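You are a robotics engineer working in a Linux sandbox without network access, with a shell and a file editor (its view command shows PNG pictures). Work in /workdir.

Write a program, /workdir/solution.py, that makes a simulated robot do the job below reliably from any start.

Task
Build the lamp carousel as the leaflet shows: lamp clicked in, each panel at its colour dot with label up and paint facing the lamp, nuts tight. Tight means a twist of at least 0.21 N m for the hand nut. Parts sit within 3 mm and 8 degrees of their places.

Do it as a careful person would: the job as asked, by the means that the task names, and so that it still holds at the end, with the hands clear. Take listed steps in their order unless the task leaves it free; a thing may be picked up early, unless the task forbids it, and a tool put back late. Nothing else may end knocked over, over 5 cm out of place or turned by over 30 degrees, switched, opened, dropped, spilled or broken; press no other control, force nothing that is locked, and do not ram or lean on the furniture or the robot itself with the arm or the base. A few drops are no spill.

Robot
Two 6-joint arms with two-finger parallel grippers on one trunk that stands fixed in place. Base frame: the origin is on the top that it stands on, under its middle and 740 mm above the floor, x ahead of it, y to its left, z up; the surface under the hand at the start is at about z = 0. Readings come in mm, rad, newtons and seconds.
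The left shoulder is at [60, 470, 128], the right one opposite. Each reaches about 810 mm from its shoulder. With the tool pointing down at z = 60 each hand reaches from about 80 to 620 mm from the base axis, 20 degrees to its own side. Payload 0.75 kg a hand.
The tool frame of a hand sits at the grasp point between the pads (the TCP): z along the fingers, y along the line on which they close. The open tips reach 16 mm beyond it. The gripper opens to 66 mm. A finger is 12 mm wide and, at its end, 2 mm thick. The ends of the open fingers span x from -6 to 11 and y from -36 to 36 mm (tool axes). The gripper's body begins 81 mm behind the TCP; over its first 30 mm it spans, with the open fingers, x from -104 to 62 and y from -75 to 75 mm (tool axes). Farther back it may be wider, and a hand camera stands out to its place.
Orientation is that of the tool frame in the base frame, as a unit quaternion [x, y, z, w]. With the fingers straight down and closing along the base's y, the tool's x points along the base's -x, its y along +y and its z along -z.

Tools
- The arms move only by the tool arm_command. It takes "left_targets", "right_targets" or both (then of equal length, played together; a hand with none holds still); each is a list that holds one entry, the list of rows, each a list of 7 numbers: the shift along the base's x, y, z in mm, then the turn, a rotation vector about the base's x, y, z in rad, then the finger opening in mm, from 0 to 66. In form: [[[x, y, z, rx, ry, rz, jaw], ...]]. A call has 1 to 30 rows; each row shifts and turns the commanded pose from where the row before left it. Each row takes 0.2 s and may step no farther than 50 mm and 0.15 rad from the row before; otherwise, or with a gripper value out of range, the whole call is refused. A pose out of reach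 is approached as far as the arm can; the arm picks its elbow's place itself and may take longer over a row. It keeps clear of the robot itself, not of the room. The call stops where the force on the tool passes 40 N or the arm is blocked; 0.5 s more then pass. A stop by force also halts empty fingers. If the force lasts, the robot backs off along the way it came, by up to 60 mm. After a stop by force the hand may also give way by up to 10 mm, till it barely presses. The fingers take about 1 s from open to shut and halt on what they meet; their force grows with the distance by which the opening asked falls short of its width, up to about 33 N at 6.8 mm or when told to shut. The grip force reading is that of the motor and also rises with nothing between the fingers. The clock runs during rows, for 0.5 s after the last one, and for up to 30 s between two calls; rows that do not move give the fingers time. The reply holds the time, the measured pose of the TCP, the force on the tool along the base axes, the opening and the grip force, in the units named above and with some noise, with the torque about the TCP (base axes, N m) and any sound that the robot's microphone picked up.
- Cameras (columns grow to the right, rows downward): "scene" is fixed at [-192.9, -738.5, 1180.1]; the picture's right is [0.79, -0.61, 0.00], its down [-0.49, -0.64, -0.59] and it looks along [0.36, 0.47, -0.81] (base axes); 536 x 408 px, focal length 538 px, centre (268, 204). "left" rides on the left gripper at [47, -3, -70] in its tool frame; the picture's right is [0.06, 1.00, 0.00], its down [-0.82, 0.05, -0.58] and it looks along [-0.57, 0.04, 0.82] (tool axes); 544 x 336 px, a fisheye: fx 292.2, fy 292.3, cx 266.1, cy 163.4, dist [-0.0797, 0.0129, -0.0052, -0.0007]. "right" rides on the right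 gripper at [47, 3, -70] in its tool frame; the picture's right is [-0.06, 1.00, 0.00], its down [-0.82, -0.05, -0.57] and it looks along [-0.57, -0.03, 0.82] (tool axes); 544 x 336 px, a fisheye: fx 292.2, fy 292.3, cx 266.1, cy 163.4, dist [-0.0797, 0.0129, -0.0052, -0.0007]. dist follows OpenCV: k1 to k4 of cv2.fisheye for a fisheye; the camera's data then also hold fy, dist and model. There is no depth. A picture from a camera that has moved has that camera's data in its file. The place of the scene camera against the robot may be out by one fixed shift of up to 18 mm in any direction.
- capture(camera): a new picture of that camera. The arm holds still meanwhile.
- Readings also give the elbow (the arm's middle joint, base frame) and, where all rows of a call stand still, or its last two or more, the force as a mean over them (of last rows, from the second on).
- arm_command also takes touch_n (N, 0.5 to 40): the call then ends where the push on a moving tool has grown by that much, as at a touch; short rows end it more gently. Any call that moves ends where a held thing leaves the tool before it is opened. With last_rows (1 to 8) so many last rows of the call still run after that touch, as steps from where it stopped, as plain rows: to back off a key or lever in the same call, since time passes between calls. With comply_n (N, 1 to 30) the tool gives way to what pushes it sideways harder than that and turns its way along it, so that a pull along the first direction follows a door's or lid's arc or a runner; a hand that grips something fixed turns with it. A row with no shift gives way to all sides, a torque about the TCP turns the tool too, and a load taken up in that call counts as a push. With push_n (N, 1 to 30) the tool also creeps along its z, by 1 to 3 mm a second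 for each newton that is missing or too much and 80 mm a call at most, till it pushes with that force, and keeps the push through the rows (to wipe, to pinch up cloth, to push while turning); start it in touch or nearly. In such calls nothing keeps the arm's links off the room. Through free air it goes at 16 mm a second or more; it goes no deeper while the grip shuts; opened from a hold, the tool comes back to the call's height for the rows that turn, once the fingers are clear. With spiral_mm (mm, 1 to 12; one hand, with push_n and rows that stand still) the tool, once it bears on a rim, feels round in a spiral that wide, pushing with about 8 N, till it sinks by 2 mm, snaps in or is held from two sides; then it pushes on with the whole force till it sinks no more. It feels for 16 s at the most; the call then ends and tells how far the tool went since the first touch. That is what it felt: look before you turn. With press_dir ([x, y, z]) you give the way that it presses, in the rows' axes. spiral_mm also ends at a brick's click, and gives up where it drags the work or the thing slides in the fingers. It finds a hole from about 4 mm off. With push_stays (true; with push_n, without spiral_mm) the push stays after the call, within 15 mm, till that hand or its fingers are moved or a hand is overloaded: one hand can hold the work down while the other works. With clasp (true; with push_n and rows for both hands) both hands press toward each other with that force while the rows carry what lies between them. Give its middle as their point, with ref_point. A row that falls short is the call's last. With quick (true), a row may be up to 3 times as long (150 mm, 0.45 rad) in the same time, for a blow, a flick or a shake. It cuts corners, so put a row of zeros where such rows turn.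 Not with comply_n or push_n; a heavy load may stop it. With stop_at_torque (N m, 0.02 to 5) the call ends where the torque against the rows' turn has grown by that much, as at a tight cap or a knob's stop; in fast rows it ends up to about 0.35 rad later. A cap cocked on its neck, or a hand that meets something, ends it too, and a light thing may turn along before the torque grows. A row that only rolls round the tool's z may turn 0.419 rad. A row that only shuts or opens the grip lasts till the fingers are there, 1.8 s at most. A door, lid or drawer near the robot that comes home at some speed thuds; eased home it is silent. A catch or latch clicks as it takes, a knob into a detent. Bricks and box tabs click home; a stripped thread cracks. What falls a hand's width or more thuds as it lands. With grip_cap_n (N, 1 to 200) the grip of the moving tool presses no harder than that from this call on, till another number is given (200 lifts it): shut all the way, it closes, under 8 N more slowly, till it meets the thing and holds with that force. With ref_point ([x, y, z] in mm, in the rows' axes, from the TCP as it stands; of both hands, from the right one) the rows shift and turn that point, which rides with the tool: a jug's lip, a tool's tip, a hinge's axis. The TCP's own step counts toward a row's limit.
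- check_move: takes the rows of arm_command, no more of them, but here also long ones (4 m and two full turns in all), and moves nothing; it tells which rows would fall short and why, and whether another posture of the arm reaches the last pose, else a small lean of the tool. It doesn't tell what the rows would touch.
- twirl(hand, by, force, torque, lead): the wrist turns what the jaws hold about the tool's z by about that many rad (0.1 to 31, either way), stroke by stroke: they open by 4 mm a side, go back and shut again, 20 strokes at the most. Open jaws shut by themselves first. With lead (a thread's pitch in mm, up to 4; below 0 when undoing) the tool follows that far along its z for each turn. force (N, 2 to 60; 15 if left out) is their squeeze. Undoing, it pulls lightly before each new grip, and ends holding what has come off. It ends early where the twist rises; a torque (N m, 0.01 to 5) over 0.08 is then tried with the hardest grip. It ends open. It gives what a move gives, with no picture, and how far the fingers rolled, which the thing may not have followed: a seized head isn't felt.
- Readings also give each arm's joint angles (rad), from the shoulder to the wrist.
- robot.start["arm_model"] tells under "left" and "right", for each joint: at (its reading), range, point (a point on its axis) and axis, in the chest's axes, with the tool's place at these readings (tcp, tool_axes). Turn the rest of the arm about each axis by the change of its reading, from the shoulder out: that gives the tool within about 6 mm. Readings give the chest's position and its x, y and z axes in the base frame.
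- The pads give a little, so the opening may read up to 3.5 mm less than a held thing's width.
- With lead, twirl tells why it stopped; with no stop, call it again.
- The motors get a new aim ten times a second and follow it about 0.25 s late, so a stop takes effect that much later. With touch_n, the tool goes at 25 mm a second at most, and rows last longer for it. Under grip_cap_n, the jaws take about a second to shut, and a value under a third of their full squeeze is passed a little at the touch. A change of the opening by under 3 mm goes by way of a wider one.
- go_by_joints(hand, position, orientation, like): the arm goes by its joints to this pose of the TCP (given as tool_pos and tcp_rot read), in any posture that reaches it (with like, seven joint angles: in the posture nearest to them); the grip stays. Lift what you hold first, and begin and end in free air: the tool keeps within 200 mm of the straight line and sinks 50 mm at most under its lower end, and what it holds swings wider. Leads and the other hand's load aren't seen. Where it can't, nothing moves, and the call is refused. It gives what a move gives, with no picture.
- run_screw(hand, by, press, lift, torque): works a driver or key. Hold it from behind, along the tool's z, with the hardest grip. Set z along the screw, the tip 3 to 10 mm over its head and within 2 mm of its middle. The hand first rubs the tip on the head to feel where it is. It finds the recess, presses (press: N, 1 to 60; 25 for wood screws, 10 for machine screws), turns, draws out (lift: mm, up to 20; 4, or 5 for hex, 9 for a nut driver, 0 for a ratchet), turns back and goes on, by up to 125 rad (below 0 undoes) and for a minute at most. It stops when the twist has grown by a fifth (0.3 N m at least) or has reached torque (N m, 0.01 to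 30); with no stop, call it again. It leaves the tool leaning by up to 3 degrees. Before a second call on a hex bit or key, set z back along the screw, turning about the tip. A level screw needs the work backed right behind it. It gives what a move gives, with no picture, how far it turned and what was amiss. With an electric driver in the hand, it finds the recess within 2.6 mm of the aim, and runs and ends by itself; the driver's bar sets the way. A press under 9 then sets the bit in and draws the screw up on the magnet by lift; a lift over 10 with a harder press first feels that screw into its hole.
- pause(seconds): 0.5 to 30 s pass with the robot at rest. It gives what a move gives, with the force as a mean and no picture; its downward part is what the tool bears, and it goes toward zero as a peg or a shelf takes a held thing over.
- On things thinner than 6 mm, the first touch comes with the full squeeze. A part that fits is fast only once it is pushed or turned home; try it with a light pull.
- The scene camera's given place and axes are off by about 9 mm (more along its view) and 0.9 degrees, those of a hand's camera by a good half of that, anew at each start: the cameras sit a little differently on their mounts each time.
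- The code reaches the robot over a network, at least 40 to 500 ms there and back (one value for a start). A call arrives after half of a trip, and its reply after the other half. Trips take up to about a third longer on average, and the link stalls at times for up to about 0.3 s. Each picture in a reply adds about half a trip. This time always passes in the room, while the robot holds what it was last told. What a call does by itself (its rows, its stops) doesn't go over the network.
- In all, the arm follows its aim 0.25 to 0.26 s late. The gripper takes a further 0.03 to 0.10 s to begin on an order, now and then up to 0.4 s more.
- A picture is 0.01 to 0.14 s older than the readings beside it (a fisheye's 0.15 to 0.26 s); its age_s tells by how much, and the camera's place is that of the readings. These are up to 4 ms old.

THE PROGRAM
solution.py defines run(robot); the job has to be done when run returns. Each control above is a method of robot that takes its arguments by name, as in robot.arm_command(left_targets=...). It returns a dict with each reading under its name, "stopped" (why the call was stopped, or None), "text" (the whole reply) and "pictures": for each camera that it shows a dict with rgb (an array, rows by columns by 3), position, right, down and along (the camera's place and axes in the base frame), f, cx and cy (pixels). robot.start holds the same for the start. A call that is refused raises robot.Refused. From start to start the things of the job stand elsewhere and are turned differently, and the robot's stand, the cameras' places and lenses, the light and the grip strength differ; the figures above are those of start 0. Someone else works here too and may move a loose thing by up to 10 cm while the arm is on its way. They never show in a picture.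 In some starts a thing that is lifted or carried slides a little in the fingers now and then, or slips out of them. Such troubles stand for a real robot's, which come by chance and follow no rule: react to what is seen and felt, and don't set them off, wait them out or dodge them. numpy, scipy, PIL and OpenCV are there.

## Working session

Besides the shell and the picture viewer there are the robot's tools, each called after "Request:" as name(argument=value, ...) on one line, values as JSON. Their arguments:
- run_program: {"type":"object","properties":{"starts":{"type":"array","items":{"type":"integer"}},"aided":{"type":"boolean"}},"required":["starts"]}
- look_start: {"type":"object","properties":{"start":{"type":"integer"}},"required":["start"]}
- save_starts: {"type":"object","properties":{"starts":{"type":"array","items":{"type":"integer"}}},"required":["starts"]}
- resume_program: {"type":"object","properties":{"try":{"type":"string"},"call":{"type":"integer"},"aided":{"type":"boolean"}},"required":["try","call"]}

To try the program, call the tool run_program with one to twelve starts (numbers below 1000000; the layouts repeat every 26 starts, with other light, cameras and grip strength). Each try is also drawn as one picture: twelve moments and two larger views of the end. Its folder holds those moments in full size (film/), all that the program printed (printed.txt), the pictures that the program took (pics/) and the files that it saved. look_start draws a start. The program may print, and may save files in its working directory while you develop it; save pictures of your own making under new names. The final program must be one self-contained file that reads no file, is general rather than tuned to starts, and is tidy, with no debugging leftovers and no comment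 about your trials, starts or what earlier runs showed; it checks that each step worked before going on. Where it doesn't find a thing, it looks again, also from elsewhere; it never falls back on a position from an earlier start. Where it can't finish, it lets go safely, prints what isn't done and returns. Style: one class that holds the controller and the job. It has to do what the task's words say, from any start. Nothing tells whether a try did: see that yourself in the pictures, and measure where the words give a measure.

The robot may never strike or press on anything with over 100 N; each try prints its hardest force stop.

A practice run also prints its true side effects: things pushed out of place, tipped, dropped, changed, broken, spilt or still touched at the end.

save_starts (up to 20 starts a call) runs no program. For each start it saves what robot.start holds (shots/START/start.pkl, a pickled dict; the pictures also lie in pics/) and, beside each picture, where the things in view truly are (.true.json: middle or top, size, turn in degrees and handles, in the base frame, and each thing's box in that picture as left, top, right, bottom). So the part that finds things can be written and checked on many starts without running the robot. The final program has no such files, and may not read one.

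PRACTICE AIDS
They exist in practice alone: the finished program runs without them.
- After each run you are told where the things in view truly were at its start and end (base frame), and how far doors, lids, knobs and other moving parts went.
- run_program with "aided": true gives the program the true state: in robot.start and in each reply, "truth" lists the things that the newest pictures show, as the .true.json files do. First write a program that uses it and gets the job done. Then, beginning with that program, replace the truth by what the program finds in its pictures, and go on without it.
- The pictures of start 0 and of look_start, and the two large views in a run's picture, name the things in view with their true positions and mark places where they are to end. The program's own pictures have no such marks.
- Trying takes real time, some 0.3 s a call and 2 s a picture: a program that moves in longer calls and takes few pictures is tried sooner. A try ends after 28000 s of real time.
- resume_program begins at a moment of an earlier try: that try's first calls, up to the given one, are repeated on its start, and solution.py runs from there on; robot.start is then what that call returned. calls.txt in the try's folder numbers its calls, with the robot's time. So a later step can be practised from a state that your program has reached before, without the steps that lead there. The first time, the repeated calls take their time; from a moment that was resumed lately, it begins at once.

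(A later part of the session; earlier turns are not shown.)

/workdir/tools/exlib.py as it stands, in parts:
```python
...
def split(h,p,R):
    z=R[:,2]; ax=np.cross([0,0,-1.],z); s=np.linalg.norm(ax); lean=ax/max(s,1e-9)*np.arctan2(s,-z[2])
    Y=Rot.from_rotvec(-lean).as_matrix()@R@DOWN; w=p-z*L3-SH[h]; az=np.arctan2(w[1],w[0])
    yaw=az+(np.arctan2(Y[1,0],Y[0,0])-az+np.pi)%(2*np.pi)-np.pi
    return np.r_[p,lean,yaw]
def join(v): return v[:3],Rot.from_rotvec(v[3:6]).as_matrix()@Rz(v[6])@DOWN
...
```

Request:
run_program(starts=[242,243,244,245,246,247,248,249,250,251,252,253])

```text
start 242: the program ran to its end; ended at 2409 s after 1026 calls; force stops 0; side effects: none; picture: runs/032_start242/film.png
truly, at the start (base frame, mm): carousel base middle [261.0, -25.0, 77.0], turned 0.0 degrees; red exposure panel middle [267.0, 302.0, 68.0], turned -71.0 degrees; yellow exposure panel middle [175.0, 336.0, 68.0], turned -71.0 degrees; blue exposure panel middle [215.0, 219.0, 68.0], turned -71.0 degrees; orange exposure panel middle [287.0, 243.0, 68.0], turned -71.0 degrees; green exposure panel middle [199.0, 279.0, 68.0], turned -71.0 degrees; purple exposure panel middle [247.0, 361.0, 68.0], turned -71.0 degrees; narrow filter tube middle [452.0, 55.0, 57.0], turned 78.0 degrees; wide filter tube middle [55.0, -111.0, 57.0], turned 53.0 degrees; filter lid middle [442.0, -104.0, 9.0], turned 51.0 degrees; spacer tube middle [365.0, -272.0, 67.0], turned -104.0 degrees; spacer tube middle [353.0, -322.0, 67.0], turned -104.0 degrees; spacer tube middle [340.0, -373.0, 67.0], turned -104.0 degrees; top ring middle [485.0, 308.0, 17.0], turned -83.0 degrees; xenon lamp middle [378.0, -221.0, 69.0], turned -104.0 degrees; hand nut middle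 [126.0, -199.0, 8.0], turned -13.0 degrees
truly, at the end (base frame, mm): carousel base middle [260.0, -28.0, 77.0], turned -2.0 degrees; red exposure panel middle [329.0, 9.0, 76.0], turned -62.0 degrees; yellow exposure panel middle [263.0, 51.0, 76.0], turned -2.0 degrees; blue exposure panel middle [194.0, 14.0, 76.0], turned 58.0 degrees; orange exposure panel middle [192.0, -64.0, 76.0], turned 118.0 degrees; green exposure panel middle [257.0, -106.0, 76.0], turned 178.0 degrees; purple exposure panel middle [326.0, -69.0, 76.0], turned -122.0 degrees; wide filter tube middle [261.0, -28.0, 73.0], turned 21.0 degrees; filter lid middle [261.0, -28.0, 132.0], turned 123.0 degrees; spacer tube middle [211.0, -106.0, 77.0], turned -79.0 degrees; spacer tube middle [353.0, -30.0, 77.0], turned -63.0 degrees; spacer tube middle [217.0, 55.0, 77.0], turned -74.0 degrees; top ring middle [260.0, -27.0, 141.0], turned -122.0 degrees; hand nut middle [217.0, 55.0, 152.0], turned -161.0 degrees; hand nut middle [353.0, -31.0, 152.0], turned 72.0 degrees; hand nut middle [210.0, -106.0, 152.0], turned 110.0 degrees
Trying again: the left arm stopped: stopped in row 10 (left hand): the held thing left the tool; the commanded pose is now the measured one.
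Trying again: the nut isn't where it was.
The carousel is built.
left to do [] calls 1026 cpu 104

start 243: the program ran to its end; ended at 1784 s after 997 calls; force stops 0; side effects: none; picture: runs/032_start243/film.png
truly, at the start (base frame, mm): carousel base middle [254.0, -12.0, 77.0], turned -88.0 degrees; red exposure panel middle [189.0, 237.0, 68.0], turned -106.0 degrees; yellow exposure panel middle [133.0, 318.0, 68.0], turned -106.0 degrees; blue exposure panel middle [99.0, 198.0, 68.0], turned -106.0 degrees; orange exposure panel middle [172.0, 178.0, 68.0], turned -106.0 degrees; green exposure panel middle [120.0, 257.0, 68.0], turned -106.0 degrees; purple exposure panel middle [206.0, 297.0, 68.0], turned -106.0 degrees; narrow filter tube middle [409.0, 115.0, 57.0], turned 67.0 degrees; wide filter tube middle [375.0, -427.0, 57.0], turned -77.0 degrees; filter lid middle [86.0, -262.0, 9.0], turned 36.0 degrees; spacer tube middle [398.0, -241.0, 67.0], turned -64.0 degrees; spacer tube middle [420.0, -288.0, 67.0], turned -64.0 degrees; spacer tube middle [443.0, -335.0, 67.0], turned -64.0 degrees; top ring middle [448.0, 298.0, 17.0], turned -90.0 degrees; xenon lamp middle [375.0, -194.0, 69.0], turned -64.0 degrees; hand nut middle [233.0, -197.0, 8.0], turned -114.0 degrees
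truly, at the end (base frame, mm): carousel base middle [254.0, -13.0, 77.0], turned -88.0 degrees; red exposure panel middle [296.0, -78.0, 76.0], turned -148.0 degrees; yellow exposure panel middle [332.0, -9.0, 76.0], turned -88.0 degrees; blue exposure panel middle [290.0, 56.0, 76.0], turned -27.0 degrees; orange exposure panel middle [213.0, 53.0, 76.0], turned 32.0 degrees; green exposure panel middle [177.0, -15.0, 76.0], turned 92.0 degrees; purple exposure panel middle [218.0, -82.0, 76.0], turned 152.0 degrees; wide filter tube middle [254.0, -13.0, 73.0], turned -16.0 degrees; filter lid middle [255.0, -13.0, 132.0], turned 38.0 degrees; spacer tube middle [258.0, -105.0, 77.0], turned -111.0 degrees; spacer tube middle [172.0, 31.0, 77.0], turned -14.0 degrees; spacer tube middle [333.0, 37.0, 77.0], turned -22.0 degrees; top ring middle [254.0, -13.0, 141.0], turned -87.0 degrees; xenon lamp middle [254.0, -13.0, 79.0], turned -43.0 degrees; hand nut middle [258.0, -106.0, 152.0], turned 141.0 degrees; hand nut middle [333.0, 37.0, 152.0], turned 46.0 degrees
Trying again: the left arm stopped: stopped in row 5 (left hand): the held thing left the tool; the commanded pose is now the measured one.
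The carousel is built.
left to do [] calls 997 cpu 83

start 244: the program ran to its end; ended at 1862 s after 920 calls; force stops 0; side effects: none; picture: runs/032_start244/film.png
truly, at the start (base frame, mm): carousel base middle [285.0, 0.0, 77.0], turned -90.0 degrees; red exposure panel middle [210.0, 282.0, 68.0], turned -68.0 degrees; yellow exposure panel middle [116.0, 311.0, 68.0], turned -68.0 degrees; blue exposure panel middle [163.0, 196.0, 68.0], turned -68.0 degrees; orange exposure panel middle [233.0, 224.0, 68.0], turned -68.0 degrees; green exposure panel middle [143.0, 255.0, 68.0], turned -68.0 degrees; purple exposure panel middle [186.0, 339.0, 68.0], turned -68.0 degrees; narrow filter tube middle [458.0, -107.0, 57.0], turned -32.0 degrees; wide filter tube middle [278.0, -231.0, 57.0], turned 157.0 degrees; filter lid middle [297.0, -370.0, 9.0], turned -53.0 degrees; spacer tube middle [423.0, -257.0, 67.0], turned -111.0 degrees; spacer tube middle [404.0, -306.0, 67.0], turned -111.0 degrees; spacer tube middle [386.0, -354.0, 67.0], turned -111.0 degrees; top ring middle [435.0, 284.0, 17.0], turned -89.0 degrees; xenon lamp middle [441.0, -208.0, 69.0], turned -111.0 degrees; hand nut middle [257.0, -156.0, 8.0], turned -57.0 degrees
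truly, at the end (base frame, mm): carousel base middle [280.0, 0.0, 77.0], turned -95.0 degrees; red exposure panel middle [314.0, -70.0, 76.0], turned -154.0 degrees; yellow exposure panel middle [358.0, -5.0, 76.0], turned -94.0 degrees; blue exposure panel middle [325.0, 65.0, 76.0], turned -34.0 degrees; orange exposure panel middle [247.0, 71.0, 76.0], turned 25.0 degrees; green exposure panel middle [203.0, 7.0, 76.0], turned 86.0 degrees; purple exposure panel middle [236.0, -64.0, 76.0], turned 145.0 degrees; wide filter tube middle [280.0, 0.0, 73.0], turned 165.0 degrees; filter lid middle [280.0, 1.0, 132.0], turned -58.0 degrees; spacer tube middle [204.0, 54.0, 77.0], turned -63.0 degrees; spacer tube middle [364.0, 41.0, 77.0], turned -22.0 degrees; spacer tube middle [273.0, -92.0, 77.0], turned -48.0 degrees; top ring middle [280.0, 0.0, 141.0], turned -94.0 degrees; xenon lamp middle [280.0, 0.0, 79.0], turned -94.0 degrees; hand nut middle [273.0, -92.0, 152.0], turned 27.0 degrees; hand nut middle [365.0, 40.0, 152.0], turned 149.0 degrees
The carousel is built.
left to do [] calls 920 cpu 68

start 245: the program ran to its end; ended at 1818 s after 1011 calls; force stops 0; side effects: none; picture: runs/032_start245/film.png
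truly, at the start (base frame, mm): carousel base middle [215.0, 34.0, 77.0], turned -90.0 degrees; red exposure panel middle [226.0, 272.0, 68.0], turned -96.0 degrees; yellow exposure panel middle [157.0, 342.0, 68.0], turned -96.0 degrees; blue exposure panel middle [144.0, 218.0, 68.0], turned -96.0 degrees; orange exposure panel middle [220.0, 210.0, 68.0], turned -96.0 degrees; green exposure panel middle [154.0, 280.0, 68.0], turned -96.0 degrees; purple exposure panel middle [232.0, 334.0, 68.0], turned -96.0 degrees; narrow filter tube middle [410.0, -396.0, 57.0], turned 149.0 degrees; wide filter tube middle [65.0, -229.0, 57.0], turned -25.0 degrees; filter lid middle [301.0, -424.0, 9.0], turned 19.0 degrees; spacer tube middle [285.0, -190.0, 67.0], turned -75.0 degrees; spacer tube middle [299.0, -240.0, 67.0], turned -75.0 degrees; spacer tube middle [312.0, -290.0, 67.0], turned -75.0 degrees; top ring middle [418.0, 351.0, 17.0], turned -91.0 degrees; xenon lamp middle [272.0, -140.0, 69.0], turned -75.0 degrees; hand nut middle [167.0, -172.0, 8.0], turned 178.0 degrees
truly, at the end (base frame, mm): carousel base middle [211.0, 34.0, 77.0], turned -95.0 degrees; red exposure panel middle [245.0, -36.0, 76.0], turned -154.0 degrees; yellow exposure panel middle [289.0, 28.0, 76.0], turned -94.0 degrees; blue exposure panel middle [255.0, 99.0, 76.0], turned -34.0 degrees; orange exposure panel middle [177.0, 105.0, 76.0], turned 25.0 degrees; green exposure panel middle [133.0, 40.0, 76.0], turned 85.0 degrees; purple exposure panel middle [166.0, -30.0, 76.0], turned 145.0 degrees; wide filter tube middle [211.0, 33.0, 73.0], turned -40.0 degrees; filter lid middle [211.0, 34.0, 132.0], turned 15.0 degrees; spacer tube middle [204.0, -58.0, 77.0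], turned -139.0 degrees; spacer tube middle [135.0, 87.0, 77.0], turned -42.0 degrees; spacer tube middle [296.0, 74.0, 77.0], turned -36.0 degrees; top ring middle [211.0, 34.0, 141.0], turned -95.0 degrees; xenon lamp middle [211.0, 34.0, 79.0], turned -64.0 degrees; hand nut middle [204.0, -59.0, 152.0], turned -167.0 degrees; hand nut middle [134.0, 87.0, 152.0], turned 103.0 degrees
The carousel is built.
left to do [] calls 1011 cpu 76

start 246: the program ran to its end; ended at 1949 s after 1005 calls; force stops 0; side effects: none; picture: runs/032_start246/film.png
truly, at the start (base frame, mm): carousel base middle [285.0, 0.0, 77.0], turned -90.0 degrees; red exposure panel middle [266.0, 246.0, 68.0], turned -98.0 degrees; yellow exposure panel middle [200.0, 319.0, 68.0], turned -98.0 degrees; blue exposure panel middle [182.0, 196.0, 68.0], turned -98.0 degrees; orange exposure panel middle [257.0, 185.0, 68.0], turned -98.0 degrees; green exposure panel middle [195.0, 257.0, 68.0], turned -98.0 degrees; purple exposure panel middle [275.0, 307.0, 68.0], turned -98.0 degrees; narrow filter tube middle [194.0, -384.0, 57.0], turned 154.0 degrees; wide filter tube middle [428.0, -340.0, 57.0], turned -15.0 degrees; filter lid middle [447.0, -57.0, 9.0], turned 132.0 degrees; spacer tube middle [335.0, -210.0, 67.0], turned -82.0 degrees; spacer tube middle [342.0, -261.0, 67.0], turned -82.0 degrees; spacer tube middle [349.0, -313.0, 67.0], turned -82.0 degrees; top ring middle [505.0, 280.0, 17.0], turned -103.0 degrees; xenon lamp middle [328.0, -158.0, 69.0], turned -82.0 degrees; hand nut middle [201.0, -196.0, 8.0], turned -120.0 degrees
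truly, at the end (base frame, mm): carousel base middle [281.0, -2.0, 77.0], turned -96.0 degrees; red exposure panel middle [314.0, -74.0, 76.0], turned -156.0 degrees; yellow exposure panel middle [359.0, -10.0, 76.0], turned -96.0 degrees; blue exposure panel middle [327.0, 62.0, 76.0], turned -36.0 degrees; orange exposure panel middle [249.0, 69.0, 76.0], turned 24.0 degrees; green exposure panel middle [204.0, 6.0, 76.0], turned 84.0 degrees; purple exposure panel middle [236.0, -65.0, 76.0], turned 144.0 degrees; wide filter tube middle [281.0, -2.0, 73.0], turned 39.0 degrees; filter lid middle [281.0, -2.0, 132.0], turned 156.0 degrees; spacer tube middle [272.0, -94.0, 77.0], turned -53.0 degrees; spacer tube middle [206.0, 53.0, 77.0], turned -46.0 degrees; spacer tube middle [367.0, 36.0, 77.0], turned -53.0 degrees; top ring middle [281.0, -2.0, 141.0], turned -96.0 degrees; hand nut middle [206.0, 53.0, 152.0], turned -82.0 degrees; hand nut middle [366.0, 35.0, 152.0], turned 40.0 degrees; hand nut middle [271.0, -95.0, 152.0], turned -36.0 degrees
The carousel is built.
left to do [] calls 1005 cpu 72

start 247: the program ran to its end; ended at 1909 s after 999 calls; force stops 0; side effects: none; picture: runs/032_start247/film.png
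truly, at the start (base frame, mm): carousel base middle [284.0, 42.0, 77.0], turned -88.0 degrees; red exposure panel middle [199.0, 315.0, 68.0], turned -65.0 degrees; yellow exposure panel middle [104.0, 339.0, 68.0], turned -65.0 degrees; blue exposure panel middle [157.0, 227.0, 68.0], turned -65.0 degrees; orange exposure panel middle [225.0, 259.0, 68.0], turned -65.0 degrees; green exposure panel middle [134.0, 284.0, 68.0], turned -65.0 degrees; purple exposure panel middle [172.0, 371.0, 68.0], turned -65.0 degrees; narrow filter tube middle [273.0, -315.0, 57.0], turned 42.0 degrees; wide filter tube middle [446.0, -17.0, 57.0], turned -163.0 degrees; filter lid middle [318.0, -388.0, 9.0], turned -50.0 degrees; spacer tube middle [434.0, -170.0, 67.0], turned -104.0 degrees; spacer tube middle [421.0, -221.0, 67.0], turned -104.0 degrees; spacer tube middle [408.0, -271.0, 67.0], turned -104.0 degrees; top ring middle [426.0, 336.0, 17.0], turned -94.0 degrees; xenon lamp middle [447.0, -120.0, 69.0], turned -104.0 degrees; hand nut middle [82.0, -77.0, 8.0], turned 93.0 degrees
truly, at the end (base frame, mm): carousel base middle [281.0, 44.0, 77.0], turned -89.0 degrees; red exposure panel middle [321.0, -23.0, 76.0], turned -148.0 degrees; yellow exposure panel middle [359.0, 46.0, 76.0], turned -89.0 degrees; blue exposure panel middle [318.0, 112.0, 76.0], turned -28.0 degrees; orange exposure panel middle [240.0, 110.0, 76.0], turned 31.0 degrees; green exposure panel middle [202.0, 42.0, 76.0], turned 91.0 degrees; purple exposure panel middle [243.0, -25.0, 76.0], turned 151.0 degrees; wide filter tube middle [280.0, 44.0, 73.0], turned -175.0 degrees; filter lid middle [281.0, 43.0, 132.0], turned 11.0 degrees; spacer tube middle [361.0, 92.0,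 77.0], turned -99.0 degrees; spacer tube middle [283.0, -49.0, 77.0], turned -43.0 degrees; spacer tube middle [200.0, 88.0, 77.0], turned -40.0 degrees; top ring middle [280.0, 44.0, 141.0], turned -89.0 degrees; xenon lamp middle [281.0, 44.0, 79.0], turned -89.0 degrees; hand nut middle [199.0, 89.0, 152.0], turned 74.0 degrees; hand nut middle [360.0, 92.0, 152.0], turned 67.0 degrees
The carousel is built.
left to do [] calls 999 cpu 70

start 248: the program ran to its end; ended at 1643 s after 922 calls; force stops 0; side effects: none; picture: runs/032_start248/film.png
truly, at the start (base frame, mm): carousel base middle [287.0, -61.0, 77.0], turned -86.0 degrees; red exposure panel middle [213.0, 221.0, 68.0], turned -60.0 degrees; yellow exposure panel middle [116.0, 237.0, 68.0], turned -60.0 degrees; blue exposure panel middle [178.0, 130.0, 68.0], turned -60.0 degrees; orange exposure panel middle [244.0, 167.0, 68.0], turned -60.0 degrees; green exposure panel middle [150.0, 185.0, 68.0], turned -60.0 degrees; purple exposure panel middle [182.0, 275.0, 68.0], turned -60.0 degrees; narrow filter tube middle [258.0, -503.0, 57.0], turned -62.0 degrees; wide filter tube middle [470.0, -444.0, 57.0], turned -123.0 degrees; filter lid middle [179.0, -299.0, 9.0], turned -10.0 degrees; spacer tube middle [387.0, -271.0, 67.0], turned -86.0 degrees; spacer tube middle [391.0, -323.0, 67.0], turned -86.0 degrees; spacer tube middle [395.0, -375.0, 67.0], turned -86.0 degrees; top ring middle [439.0, 222.0, 17.0], turned -80.0 degrees; xenon lamp middle [384.0, -219.0, 69.0], turned -86.0 degrees; hand nut middle [102.0, -166.0, 8.0], turned -23.0 degrees
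truly, at the end (base frame, mm): carousel base middle [290.0, -68.0, 77.0], turned -91.0 degrees; red exposure panel middle [328.0, -136.0, 76.0], turned -151.0 degrees; yellow exposure panel middle [368.0, -68.0, 76.0], turned -91.0 degrees; blue exposure panel middle [330.0, -1.0, 76.0], turned -31.0 degrees; orange exposure panel middle [253.0, 1.0, 76.0], turned 29.0 degrees; green exposure panel middle [212.0, -66.0, 76.0], turned 89.0 degrees; purple exposure panel middle [250.0, -135.0, 76.0], turned 149.0 degrees; wide filter tube middle [290.0, -68.0, 73.0], turned -64.0 degrees; filter lid middle [291.0, -68.0, 132.0], turned 4.0 degrees; spacer tube middle [289.0, -161.0, 77.0], turned -27.0 degrees; spacer tube middle [372.0, -22.0, 77.0], turned 0.0 degrees; spacer tube middle [211.0, -19.0, 77.0], turned -34.0 degrees; top ring middle [290.0, -67.0, 141.0], turned 149.0 degrees; hand nut middle [371.0, -23.0, 152.0], turned -60.0 degrees; hand nut middle [288.0, -161.0, 152.0], turned -105.0 degrees; hand nut middle [210.0, -19.0, 152.0], turned -18.0 degrees
The carousel is built.
left to do [] calls 922 cpu 62

start 249: the program ran to its end; ended at 1854 s after 1057 calls; force stops 0; side effects: none; picture: runs/032_start249/film.png
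truly, at the start (base frame, mm): carousel base middle [346.0, -65.0, 77.0], turned 172.0 degrees; red exposure panel middle [295.0, 198.0, 68.0], turned -96.0 degrees; yellow exposure panel middle [226.0, 267.0, 68.0], turned -96.0 degrees; blue exposure panel middle [213.0, 144.0, 68.0], turned -96.0 degrees; orange exposure panel middle [289.0, 136.0, 68.0], turned -96.0 degrees; green exposure panel middle [224.0, 205.0, 68.0], turned -96.0 degrees; purple exposure panel middle [301.0, 259.0, 68.0], turned -96.0 degrees; narrow filter tube middle [221.0, -449.0, 57.0], turned -77.0 degrees; wide filter tube middle [248.0, -379.0, 57.0], turned 96.0 degrees; filter lid middle [444.0, -342.0, 9.0], turned 32.0 degrees; spacer tube middle [335.0, -332.0, 67.0], turned -76.0 degrees; spacer tube middle [347.0, -382.0, 67.0], turned -76.0 degrees; spacer tube middle [359.0, -433.0, 67.0], turned -76.0 degrees; top ring middle [496.0, 228.0, 17.0], turned -95.0 degrees; xenon lamp middle [323.0, -281.0, 69.0], turned -76.0 degrees; hand nut middle [258.0, -234.0, 8.0], turned 83.0 degrees
truly, at the end (base frame, mm): carousel base middle [345.0, -62.0, 77.0], turned 178.0 degrees; red exposure panel middle [276.0, -97.0, 76.0], turned 117.0 degrees; yellow exposure panel middle [342.0, -139.0, 76.0], turned 178.0 degrees; orange exposure panel middle [415.0, -26.0, 76.0], turned -63.0 degrees; green exposure panel middle [348.0, 17.0, 76.0], turned -2.0 degrees; purple exposure panel middle [279.0, -20.0, 76.0], turned 58.0 degrees; wide filter tube middle [345.0, -61.0, 73.0], turned 123.0 degrees; filter lid middle [346.0, -61.0, 132.0], turned 89.0 degrees; spacer tube middle [395.0, 17.0, 77.0], turned -130.0 degrees; spacer tube middle [253.0, -57.0, 77.0],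 turned 12.0 degrees; spacer tube middle [389.0, -144.0, 77.0], turned -78.0 degrees; top ring middle [345.0, -61.0, 141.0], turned 177.0 degrees; hand nut middle [252.0, -58.0, 152.0], turned 120.0 degrees; hand nut middle [395.0, 17.0, 152.0], turned 32.0 degrees; hand nut middle [388.0, -144.0, 152.0], turned 94.0 degrees; lamp stand middle [338.0, -358.0, 20.0], turned -76.0 degrees
The carousel is built.
left to do [] calls 1057 cpu 67

start 250: the program ran to its end; ended at 1683 s after 904 calls; force stops 0; side effects: none; picture: runs/032_start250/film.png
truly, at the start (base frame, mm): carousel base middle [322.0, -15.0, 77.0], turned -83.0 degrees; red exposure panel middle [271.0, 290.0, 68.0], turned -91.0 degrees; yellow exposure panel middle [197.0, 354.0, 68.0], turned -91.0 degrees; blue exposure panel middle [194.0, 230.0, 68.0], turned -91.0 degrees; orange exposure panel middle [270.0, 228.0, 68.0], turned -91.0 degrees; green exposure panel middle [199.0, 292.0, 68.0], turned -91.0 degrees; purple exposure panel middle [273.0, 352.0, 68.0], turned -91.0 degrees; narrow filter tube middle [161.0, -5.0, 57.0], turned -157.0 degrees; wide filter tube middle [61.0, -286.0, 57.0], turned -83.0 degrees; filter lid middle [390.0, -418.0, 9.0], turned 85.0 degrees; spacer tube middle [370.0, -229.0, 67.0], turned -90.0 degrees; spacer tube middle [370.0, -281.0, 67.0], turned -90.0 degrees; spacer tube middle [370.0, -333.0, 67.0], turned -90.0 degrees; top ring middle [469.0, 299.0, 17.0], turned -110.0 degrees; xenon lamp middle [370.0, -177.0, 69.0], turned -90.0 degrees; hand nut middle [157.0, -129.0, 8.0], turned 173.0 degrees
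truly, at the end (base frame, mm): carousel base middle [322.0, -16.0, 77.0], turned -83.0 degrees; red exposure panel middle [370.0, -77.0, 76.0], turned -142.0 degrees; yellow exposure panel middle [399.0, -5.0, 76.0], turned -82.0 degrees; blue exposure panel middle [352.0, 57.0, 76.0], turned -22.0 degrees; orange exposure panel middle [274.0, 46.0, 76.0], turned 37.0 degrees; green exposure panel middle [245.0, -25.0, 76.0], turned 98.0 degrees; purple exposure panel middle [293.0, -88.0, 76.0], turned 158.0 degrees; wide filter tube middle [322.0, -16.0, 73.0], turned -120.0 degrees; filter lid middle [323.0, -16.0, 132.0], turned 152.0 degrees; spacer tube middle [335.0, -107.0, 77.0], turned -13.0 degrees; spacer tube middle [237.0, 21.0, 77.0], turned -30.0 degrees; spacer tube middle [396.0, 40.0, 77.0], turned -39.0 degrees; top ring middle [322.0, -15.0, 141.0], turned 157.0 degrees; xenon lamp middle [322.0, -16.0, 79.0], turned -82.0 degrees; hand nut middle [396.0, 41.0, 152.0], turned 175.0 degrees; hand nut middle [236.0, 20.0, 152.0], turned 144.0 degrees
The carousel is built.
left to do [] calls 904 cpu 64

start 251: the program ran to its end; ended at 1677 s after 914 calls; force stops 0; side effects: none; picture: runs/032_start251/film.png
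truly, at the start (base frame, mm): carousel base middle [304.0, -8.0, 77.0], turned -91.0 degrees; red exposure panel middle [265.0, 242.0, 68.0], turned -68.0 degrees; yellow exposure panel middle [171.0, 271.0, 68.0], turned -68.0 degrees; blue exposure panel middle [217.0, 156.0, 68.0], turned -68.0 degrees; orange exposure panel middle [288.0, 184.0, 68.0], turned -68.0 degrees; green exposure panel middle [198.0, 215.0, 68.0], turned -68.0 degrees; purple exposure panel middle [241.0, 299.0, 68.0], turned -68.0 degrees; narrow filter tube middle [147.0, -71.0, 57.0], turned 73.0 degrees; wide filter tube middle [31.0, -197.0, 57.0], turned -42.0 degrees; filter lid middle [165.0, -223.0, 9.0], turned -63.0 degrees; spacer tube middle [386.0, -236.0, 67.0], turned -93.0 degrees; spacer tube middle [383.0, -288.0, 67.0], turned -93.0 degrees; spacer tube middle [380.0, -340.0, 67.0], turned -93.0 degrees; top ring middle [479.0, 291.0, 17.0], turned -92.0 degrees; xenon lamp middle [390.0, -184.0, 69.0], turned -93.0 degrees; hand nut middle [280.0, -193.0, 8.0], turned 121.0 degrees
truly, at the end (base frame, mm): carousel base middle [304.0, -7.0, 77.0], turned -90.0 degrees; red exposure panel middle [342.0, -76.0, 76.0], turned -150.0 degrees; yellow exposure panel middle [381.0, -7.0, 76.0], turned -90.0 degrees; blue exposure panel middle [342.0, 60.0, 76.0], turned -30.0 degrees; orange exposure panel middle [265.0, 60.0, 76.0], turned 30.0 degrees; green exposure panel middle [226.0, -8.0, 76.0], turned 89.0 degrees; purple exposure panel middle [264.0, -75.0, 76.0], turned 150.0 degrees; wide filter tube middle [304.0, -8.0, 73.0], turned -71.0 degrees; filter lid middle [304.0, -7.0, 132.0], turned -77.0 degrees; spacer tube middle [303.0, -100.0, 77.0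], turned -19.0 degrees; spacer tube middle [384.0, 40.0, 77.0], turned 2.0 degrees; spacer tube middle [223.0, 40.0, 77.0], turned -36.0 degrees; top ring middle [303.0, -7.0, 141.0], turned -90.0 degrees; xenon lamp middle [304.0, -7.0, 79.0], turned -75.0 degrees; hand nut middle [384.0, 39.0, 152.0], turned 170.0 degrees; hand nut middle [223.0, 39.0, 152.0], turned -22.0 degrees
The carousel is built.
left to do [] calls 914 cpu 63

start 252: the program ran to its end; ended at 1712 s after 921 calls; force stops 0; side effects: none; picture: runs/032_start252/film.png
truly, at the start (base frame, mm): carousel base middle [281.0, -7.0, 77.0], turned -87.0 degrees; red exposure panel middle [275.0, 272.0, 68.0], turned -101.0 degrees; yellow exposure panel middle [212.0, 348.0, 68.0], turned -101.0 degrees; blue exposure panel middle [189.0, 226.0, 68.0], turned -101.0 degrees; orange exposure panel middle [263.0, 211.0, 68.0], turned -101.0 degrees; green exposure panel middle [204.0, 286.0, 68.0], turned -101.0 degrees; purple exposure panel middle [287.0, 333.0, 68.0], turned -101.0 degrees; narrow filter tube middle [259.0, -168.0, 57.0], turned -73.0 degrees; wide filter tube middle [140.0, -353.0, 57.0], turned -88.0 degrees; filter lid middle [442.0, -331.0, 9.0], turned -163.0 degrees; spacer tube middle [348.0, -234.0, 67.0], turned -84.0 degrees; spacer tube middle [353.0, -286.0, 67.0], turned -84.0 degrees; spacer tube middle [358.0, -338.0, 67.0], turned -84.0 degrees; top ring middle [477.0, 280.0, 17.0], turned -89.0 degrees; xenon lamp middle [343.0, -183.0, 69.0], turned -84.0 degrees; hand nut middle [94.0, -187.0, 8.0], turned 69.0 degrees
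truly, at the end (base frame, mm): carousel base middle [282.0, -11.0, 77.0], turned -88.0 degrees; red exposure panel middle [322.0, -78.0, 76.0], turned -147.0 degrees; yellow exposure panel middle [360.0, -8.0, 76.0], turned -88.0 degrees; blue exposure panel middle [318.0, 58.0, 76.0], turned -28.0 degrees; orange exposure panel middle [240.0, 55.0, 76.0], turned 32.0 degrees; green exposure panel middle [200.0, -14.0, 76.0], turned 92.0 degrees; purple exposure panel middle [244.0, -79.0, 76.0], turned 151.0 degrees; wide filter tube middle [282.0, -10.0, 73.0], turned 138.0 degrees; filter lid middle [281.0, -11.0, 132.0], turned -102.0 degrees; spacer tube middle [284.0, -103.0, 77.0], turned -20.0 degrees; spacer tube middle [361.0, 38.0, 77.0], turned -12.0 degrees; spacer tube middle [200.0, 34.0, 77.0], turned -33.0 degrees; top ring middle [281.0, -11.0, 141.0], turned -88.0 degrees; xenon lamp middle [282.0, -11.0, 79.0], turned -73.0 degrees; hand nut middle [361.0, 38.0, 152.0], turned 66.0 degrees; hand nut middle [284.0, -104.0, 152.0], turned -176.0 degrees
The carousel is built.
left to do [] calls 921 cpu 66

start 253: the program ran to its end; ended at 1953 s after 997 calls; force stops 0; side effects: none; picture: runs/032_start253/film.png
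truly, at the start (base frame, mm): carousel base middle [268.0, -12.0, 77.0], turned -94.0 degrees; red exposure panel middle [218.0, 250.0, 68.0], turned -90.0 degrees; yellow exposure panel middle [142.0, 312.0, 68.0], turned -90.0 degrees; blue exposure panel middle [141.0, 188.0, 68.0], turned -90.0 degrees; orange exposure panel middle [217.0, 188.0, 68.0], turned -90.0 degrees; green exposure panel middle [146.0, 250.0, 68.0], turned -90.0 degrees; purple exposure panel middle [218.0, 312.0, 68.0], turned -90.0 degrees; narrow filter tube middle [484.0, -446.0, 57.0], turned 37.0 degrees; wide filter tube middle [95.0, -324.0, 57.0], turned 179.0 degrees; filter lid middle [331.0, -194.0, 9.0], turned -64.0 degrees; spacer tube middle [428.0, -240.0, 67.0], turned -91.0 degrees; spacer tube middle [427.0, -292.0, 67.0], turned -91.0 degrees; spacer tube middle [426.0, -344.0, 67.0], turned -91.0 degrees; top ring middle [438.0, 272.0, 17.0], turned -87.0 degrees; xenon lamp middle [429.0, -188.0, 69.0], turned -91.0 degrees; hand nut middle [260.0, -181.0, 8.0], turned -149.0 degrees
truly, at the end (base frame, mm): carousel base middle [267.0, -13.0, 77.0], turned -93.0 degrees; red exposure panel middle [303.0, -82.0, 76.0], turned -153.0 degrees; yellow exposure panel middle [345.0, -17.0, 76.0], turned -92.0 degrees; blue exposure panel middle [309.0, 53.0, 76.0], turned -33.0 degrees; orange exposure panel middle [231.0, 56.0, 76.0], turned 27.0 degrees; green exposure panel middle [189.0, -9.0, 76.0], turned 87.0 degrees; purple exposure panel middle [225.0, -78.0, 76.0], turned 148.0 degrees; wide filter tube middle [267.0, -13.0, 73.0], turned -65.0 degrees; filter lid middle [268.0, -13.0, 132.0], turned -3.0 degrees; spacer tube middle [189.0, 38.0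, 77.0], turned -40.0 degrees; spacer tube middle [350.0, 29.0, 77.0], turned -4.0 degrees; spacer tube middle [263.0, -105.0, 77.0], turned -116.0 degrees; top ring middle [267.0, -13.0, 141.0], turned -92.0 degrees; hand nut middle [262.0, -106.0, 152.0], turned -57.0 degrees; hand nut middle [350.0, 29.0, 152.0], turned 110.0 degrees; hand nut middle [189.0, 38.0, 152.0], turned -119.0 degrees
Trying again: the lid isn't where it was.
The carousel is built.
left to do [] calls 997 cpu 74
```

```bash
cd /workdir && for s in 242 243 244 245 246 247 248 249 250 251 252 253; do echo "--- $s"; grep "MISHAP\|SLID\|EVENT\|UNSEEN\|may still" runs/032_start$s/dev.txt | cut -c1-170; done
```

```text
--- 242
[48 122s cpu9] EVENT (48, 'snap', None)
[631 1317s cpu57] EVENT (631, None, 'stopped in row 10 (left hand): the held thing left the tool; the commanded pose is now the measured one')
[631 1317s cpu57] MISHAP the left arm stopped: stopped in row 10 (left hand): the held thing left the tool; the commanded pose is now the measured one
[672 1450s cpu74] MISHAP the nut isn't where it was
[746 1670s cpu95] UNSEEN 1 nut
--- 243
[52 101s cpu10] EVENT (51, 'snap', None)
[457 740s cpu44] EVENT (457, None, 'stopped in row 5 (left hand): the held thing left the tool; the commanded pose is now the measured one')
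[457 740s cpu44] MISHAP the left arm stopped: stopped in row 5 (left hand): the held thing left the tool; the commanded pose is now the measured one
[550 939s cpu64] SLID spacer 18.4
[704 1185s cpu77] UNSEEN 1 nut
--- 244
[39 98s cpu9] UNSEEN 1 lamp
[54 120s cpu11] EVENT (53, 'snap', None)
[259 499s cpu28] SLID red panel 10.7
[330 628s cpu34] SLID orange panel 7.2
[436 827s cpu42] SLID spacer 3.7
--- 245
[32 72s cpu8] UNSEEN 1 lamp
[51 98s cpu10] EVENT (50, 'snap', None)
[175 330s cpu25] UNSEEN 1 lid
[179 333s cpu25] UNSEEN 1 lid
[284 503s cpu35] SLID red panel 8.3
--- 246
[42 91s cpu8] EVENT (42, 'snap', None)
[817 1513s cpu69] UNSEEN 1 nut
--- 247
[35 80s cpu8] UNSEEN 1 lamp
[40 90s cpu9] UNSEEN 1 lamp
[50 101s cpu10] UNSEEN 1 lamp
[53 105s cpu10] EVENT (52, 'snap', None)
[785 1426s cpu63] UNSEEN 1 nut
--- 248
[52 111s cpu9] EVENT (52, 'snap', None)
--- 249
[35 76s cpu8] UNSEEN 1 lamp
[47 91s cpu9] EVENT (47, 'snap', None)
--- 250
[43 89s cpu9] EVENT (43, 'snap', None)
--- 251
[56 111s cpu9] EVENT (55, 'snap', None)
--- 252
[48 90s cpu9] EVENT (47, 'snap', None)
[222 392s cpu24] SLID yellow panel 5.2
[364 632s cpu35] SLID green panel 4.1
[832 1510s cpu65] UNSEEN 1 nut
--- 253
[59 126s cpu11] EVENT (58, 'snap', None)
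[155 307s cpu20] MISHAP the lid isn't where it was
[701 1282s cpu65] UNSEEN 1 nut
[915 1756s cpu72] UNSEEN 1 nut
```

View /workdir/runs/032_start249/film.png

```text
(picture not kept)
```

```bash
cd /workdir && python3 - <<'E'
import re,glob
for d in sorted(glob.glob('runs/03[12]_start*')):
    L=[l for l in open(d+'/dev.txt') if 'TWISTS' in l]
    seqs=[re.search(r'TWISTS \[(.*?)\]',l).group(1).split() for l in L]
    last=[s for s,n in zip(seqs,seqs[1:]+[[]]) if len(n)<=len(s)]
    print(d[-3:], ' | '.join(' '.join(s[1:]) for s in last))
E
grep "===\|MISHAP\|FALLEN\|HANDOVER" runs/032_start242/dev.txt | tail -12 | cut -c1-200;  grep "===\|MISHAP\|FALLEN\|HANDOVER\|SLID" runs/032_start243/dev.txt | tail -16 | cut -c1-200
```

```text
230 0.09 0.24 0.44 | 0.03 0.12 0.28 0.51 | 0.13 0.36
231 0.02 0.04 0.12 0.26 0.35 | -0.01 0.04 0.02 0.04 0.04 -0. 0.03 0.07 0.25 0.47 | 0.18 0.26 0.3 0.46
232 0. -0.03 0.04 0.07 0.16 0.32 0.5 | 0.05 0.14 0.17 0.38 | 0.04 0.09 0.23 0.33 0.14 0.48
233 0. 0.02 0.11 0.29 0.31 0.14 0.29 0.13 0.38 | 0.07 0.15 0.33 0.18 0.42 | 0.15 0.34
234 0.05 0.19 0.25 0.22 0.5 | -0.04 0.04 0.14 0.35 | -0.04 0.04 0.04 0.09 0.26 0.24 0.21 0.48
235 0.15 0.35 | 0.12 0.31 0.53 | 0.12 0.3 0.45
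236 0. 0.1 0.19 0.37 | -0.03 0.02 0.05 0.21 0.32 0.11 0.43 | 0.08 0.17 0.33 0.15 0.44
237 0.2 0.2 0.14 0.19 0.05 0.27 0.13 0.31 0.19 0.32 0.17 0.34 | 0.07 0.15 0.23 0.23 0.12 0.4 | 0.09 0.03 0.3 0.28 0.1 0.44
238 0.08 0.18 0.23 0. 0.35 | 0.14 0.34 | 0.03 0.12 0.41
239 0.27 0.38 | 0.15 0.25 0.39 | 0.16 0.29 0.21 0.46
240 -0. 0.12 0.3 0.45 | 0.06 0.12 0.26 0.5 | -0.02 0.09 0.25 0.44
241 0. -0. 0. -0.02 0.03 -0.02 0.07 0.13 0.29 0.25 0.28 0.32 | 0.17 -0.08 0.32 0.21 0.3 0.15 0.21 0.24 0.22 0.16 0.23 0.18 0.14 0.24 | 0.03 0.07 0.28 0.05 0.3 0.31 0.16 0.2 0.17 0.01 0.23 0.05 0.23
242 0.19 0.37 | 0.21 0.3 0.48 | 0.11 0.27 0.36
243 -0.01 0.02 0.15 0.33 0.46 | 0.03 0.17 0.26 0.43 | 0.06 0.2 0.43
244 0.16 0.45 | 0.12 0.28 0.3 0.47 | 0.08 0.31 0.38
245 0.26 0.29 0.11 0.25 0.14 0.37 | 0.26 0.11 0.39 | 0.11 0.19 0.27 0.42
246 -0. 0.14 0.33 0.23 0.29 0.32 | 0.07 0.18 0.17 0.32 0.35 | 0.01 -0.04 0.05 0.23 0.26 0.23 0.42
247 0.04 0.3 0.33 0.34 0.44 | 0.09 0.22 0.46 | 0.13 0.41
248 0.02 0.15 0.32 0.44 | 0.08 0.26 0.41 | 0.11 0.3 0.31 0.53
249 -0.01 0.04 0.11 0.28 0.24 0.21 0.18 0.26 0.23 0.23 0.19 0.2 0.13 0.22 0.18 0.23 | 0.01 0.17 0.33 0.12 0.36 | -0.01 0.05 0.05 0.28 0.17 0.26 0.33 0.28
250 0.02 0.11 0.31 0.1 0.47 | -0.03 0. 0.08 0.22 0.48 | 0.17 0.33 0.25 0.5
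251 -0.01 0.03 0.03 0.19 0.4 | -0.02 0.03 0.12 0.34 | 0.01 -0.06 0.05 0.08 0.27 0.33 0.17 0.42
252 0.02 0.06 0.22 0.45 | -0. -0.01 0.05 0.17 0.3 0.34 | 0.1 0.15 0.31 0.41
253 -0. -0.02 0.03 0.15 0.37 | -0.02 0.01 0.06 0.18 0.35 | 0.02 0.05 0.16 0.35
[569 1194s cpu52] === ring left merit 0.607 lean 0 final [ 0. 85. -2.]
[601 1252s cpu56] === nut right merit 0.162 lean 0 relay [-0.5  -0.87 11.  ]
[620 1289s cpu57] === nut left merit 0.299 lean 4 final [ 0.71  0.71 11.  ]
[631 1317s cpu57] MISHAP the left arm stopped: stopped in row 10 (left hand): the held thing left the tool; the commanded pose is now the measured one
[669 1436s cpu74] FALLEN nut [  94.9 -107.1   11.1] z axis [-0.01  0.02  1.  ] x axis [1.   0.09 0.01] low 0.4 gate (np.int64(30),)
[669 1436s cpu74] === nut left merit 0.557 lean 4 final [ 0.5   0.87 11.  ]
[672 1450s cpu74] MISHAP the nut isn't where it was
[711 1581s cpu91] FALLEN nut [  42.5 -136.6   10.9] z axis [ 0.01 -0.    1.  ] x axis [-1.    0.05  0.01] low 0.1 gate (np.int64(30),)
[711 1581s cpu92] === nut right merit 0.287 lean 0 relay [ 0.5   0.87 11.  ]
[729 1624s cpu93] === nut left merit 0.486 lean 0 final [ 0.5   0.87 11.  ]
[829 1896s cpu100] === nut right merit 0.173 lean 4 final [ 0.71 -0.71 11.  ]
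[930 2159s cpu102] === nut right merit 0.445 lean 0 final [-0.87 -0.5  11.  ]
[288 478s cpu31] === red panel right merit 0.793 lean 0 final [  0. -10. 108.]
[325 540s cpu34] === orange panel left merit 0.889 lean 0 final [  0. -10. 108.]
[377 624s cpu38] === green panel left merit 0.737 lean 0 final [  0.  10. 108.]
[450 730s cpu44] === purple panel left merit 0.672 lean 20 final [  0. -10. 108.]
[457 740s cpu44] MISHAP the left arm stopped: stopped in row 5 (left hand): the held thing left the tool; the commanded pose is now the measured one
[495 840s cpu57] FALLEN purple panel [199.1 299.8  66.2] z axis [-0.1   0.01  1.  ] x axis [ 0.96 -0.26  0.09] low 6.7 gate (np.int64(30),)
[495 840s cpu57] === purple panel left merit 0.673 lean 20 final [  0. -10. 108.]
[534 904s cpu63] === spacer right merit 0.246 lean 40 final [  0.  -0. 106.]
[550 939s cpu64] SLID spacer 18.4
[570 961s cpu65] === spacer right merit 0.528 lean 0 final [ -0.   0. 106.]
[600 1010s cpu67] === spacer right merit 0.571 lean 16 final [  0.   0. 106.]
[643 1083s cpu71] === ring left merit 0.598 lean 0 final [22.  82.1 -2. ]
[670 1121s cpu75] === nut right merit 0.176 lean 0 relay [-0.87 -0.5  11.  ]
[689 1153s cpu76] === nut left merit 0.329 lean 4 final [ 0.71  0.71 11.  ]
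[799 1375s cpu79] === nut right merit 0.311 lean 4 final [-0.71 -0.71 11.  ]
[900 1582s cpu81] === nut right merit 0.475 lean 0 final [ 0.97 -0.26 11.  ]
```

```bash
cd /workdir; ls runs/032_start249 runs/032_start249/film
```

```text
runs/032_start249:
calls.txt
dev.txt
film
film.png
fr.pkl
log.pkl
ov
pics
printed.txt
solution.py
st
start.pkl

runs/032_start249/film:
00_0s.png
01_57s.png
02_107s.png
03_176s.png
04_287s.png
05_449s.png
06_682s.png
07_839s.png
08_1033s.png
09_1276s.png
10_1579s.png
11_1854s.png
```

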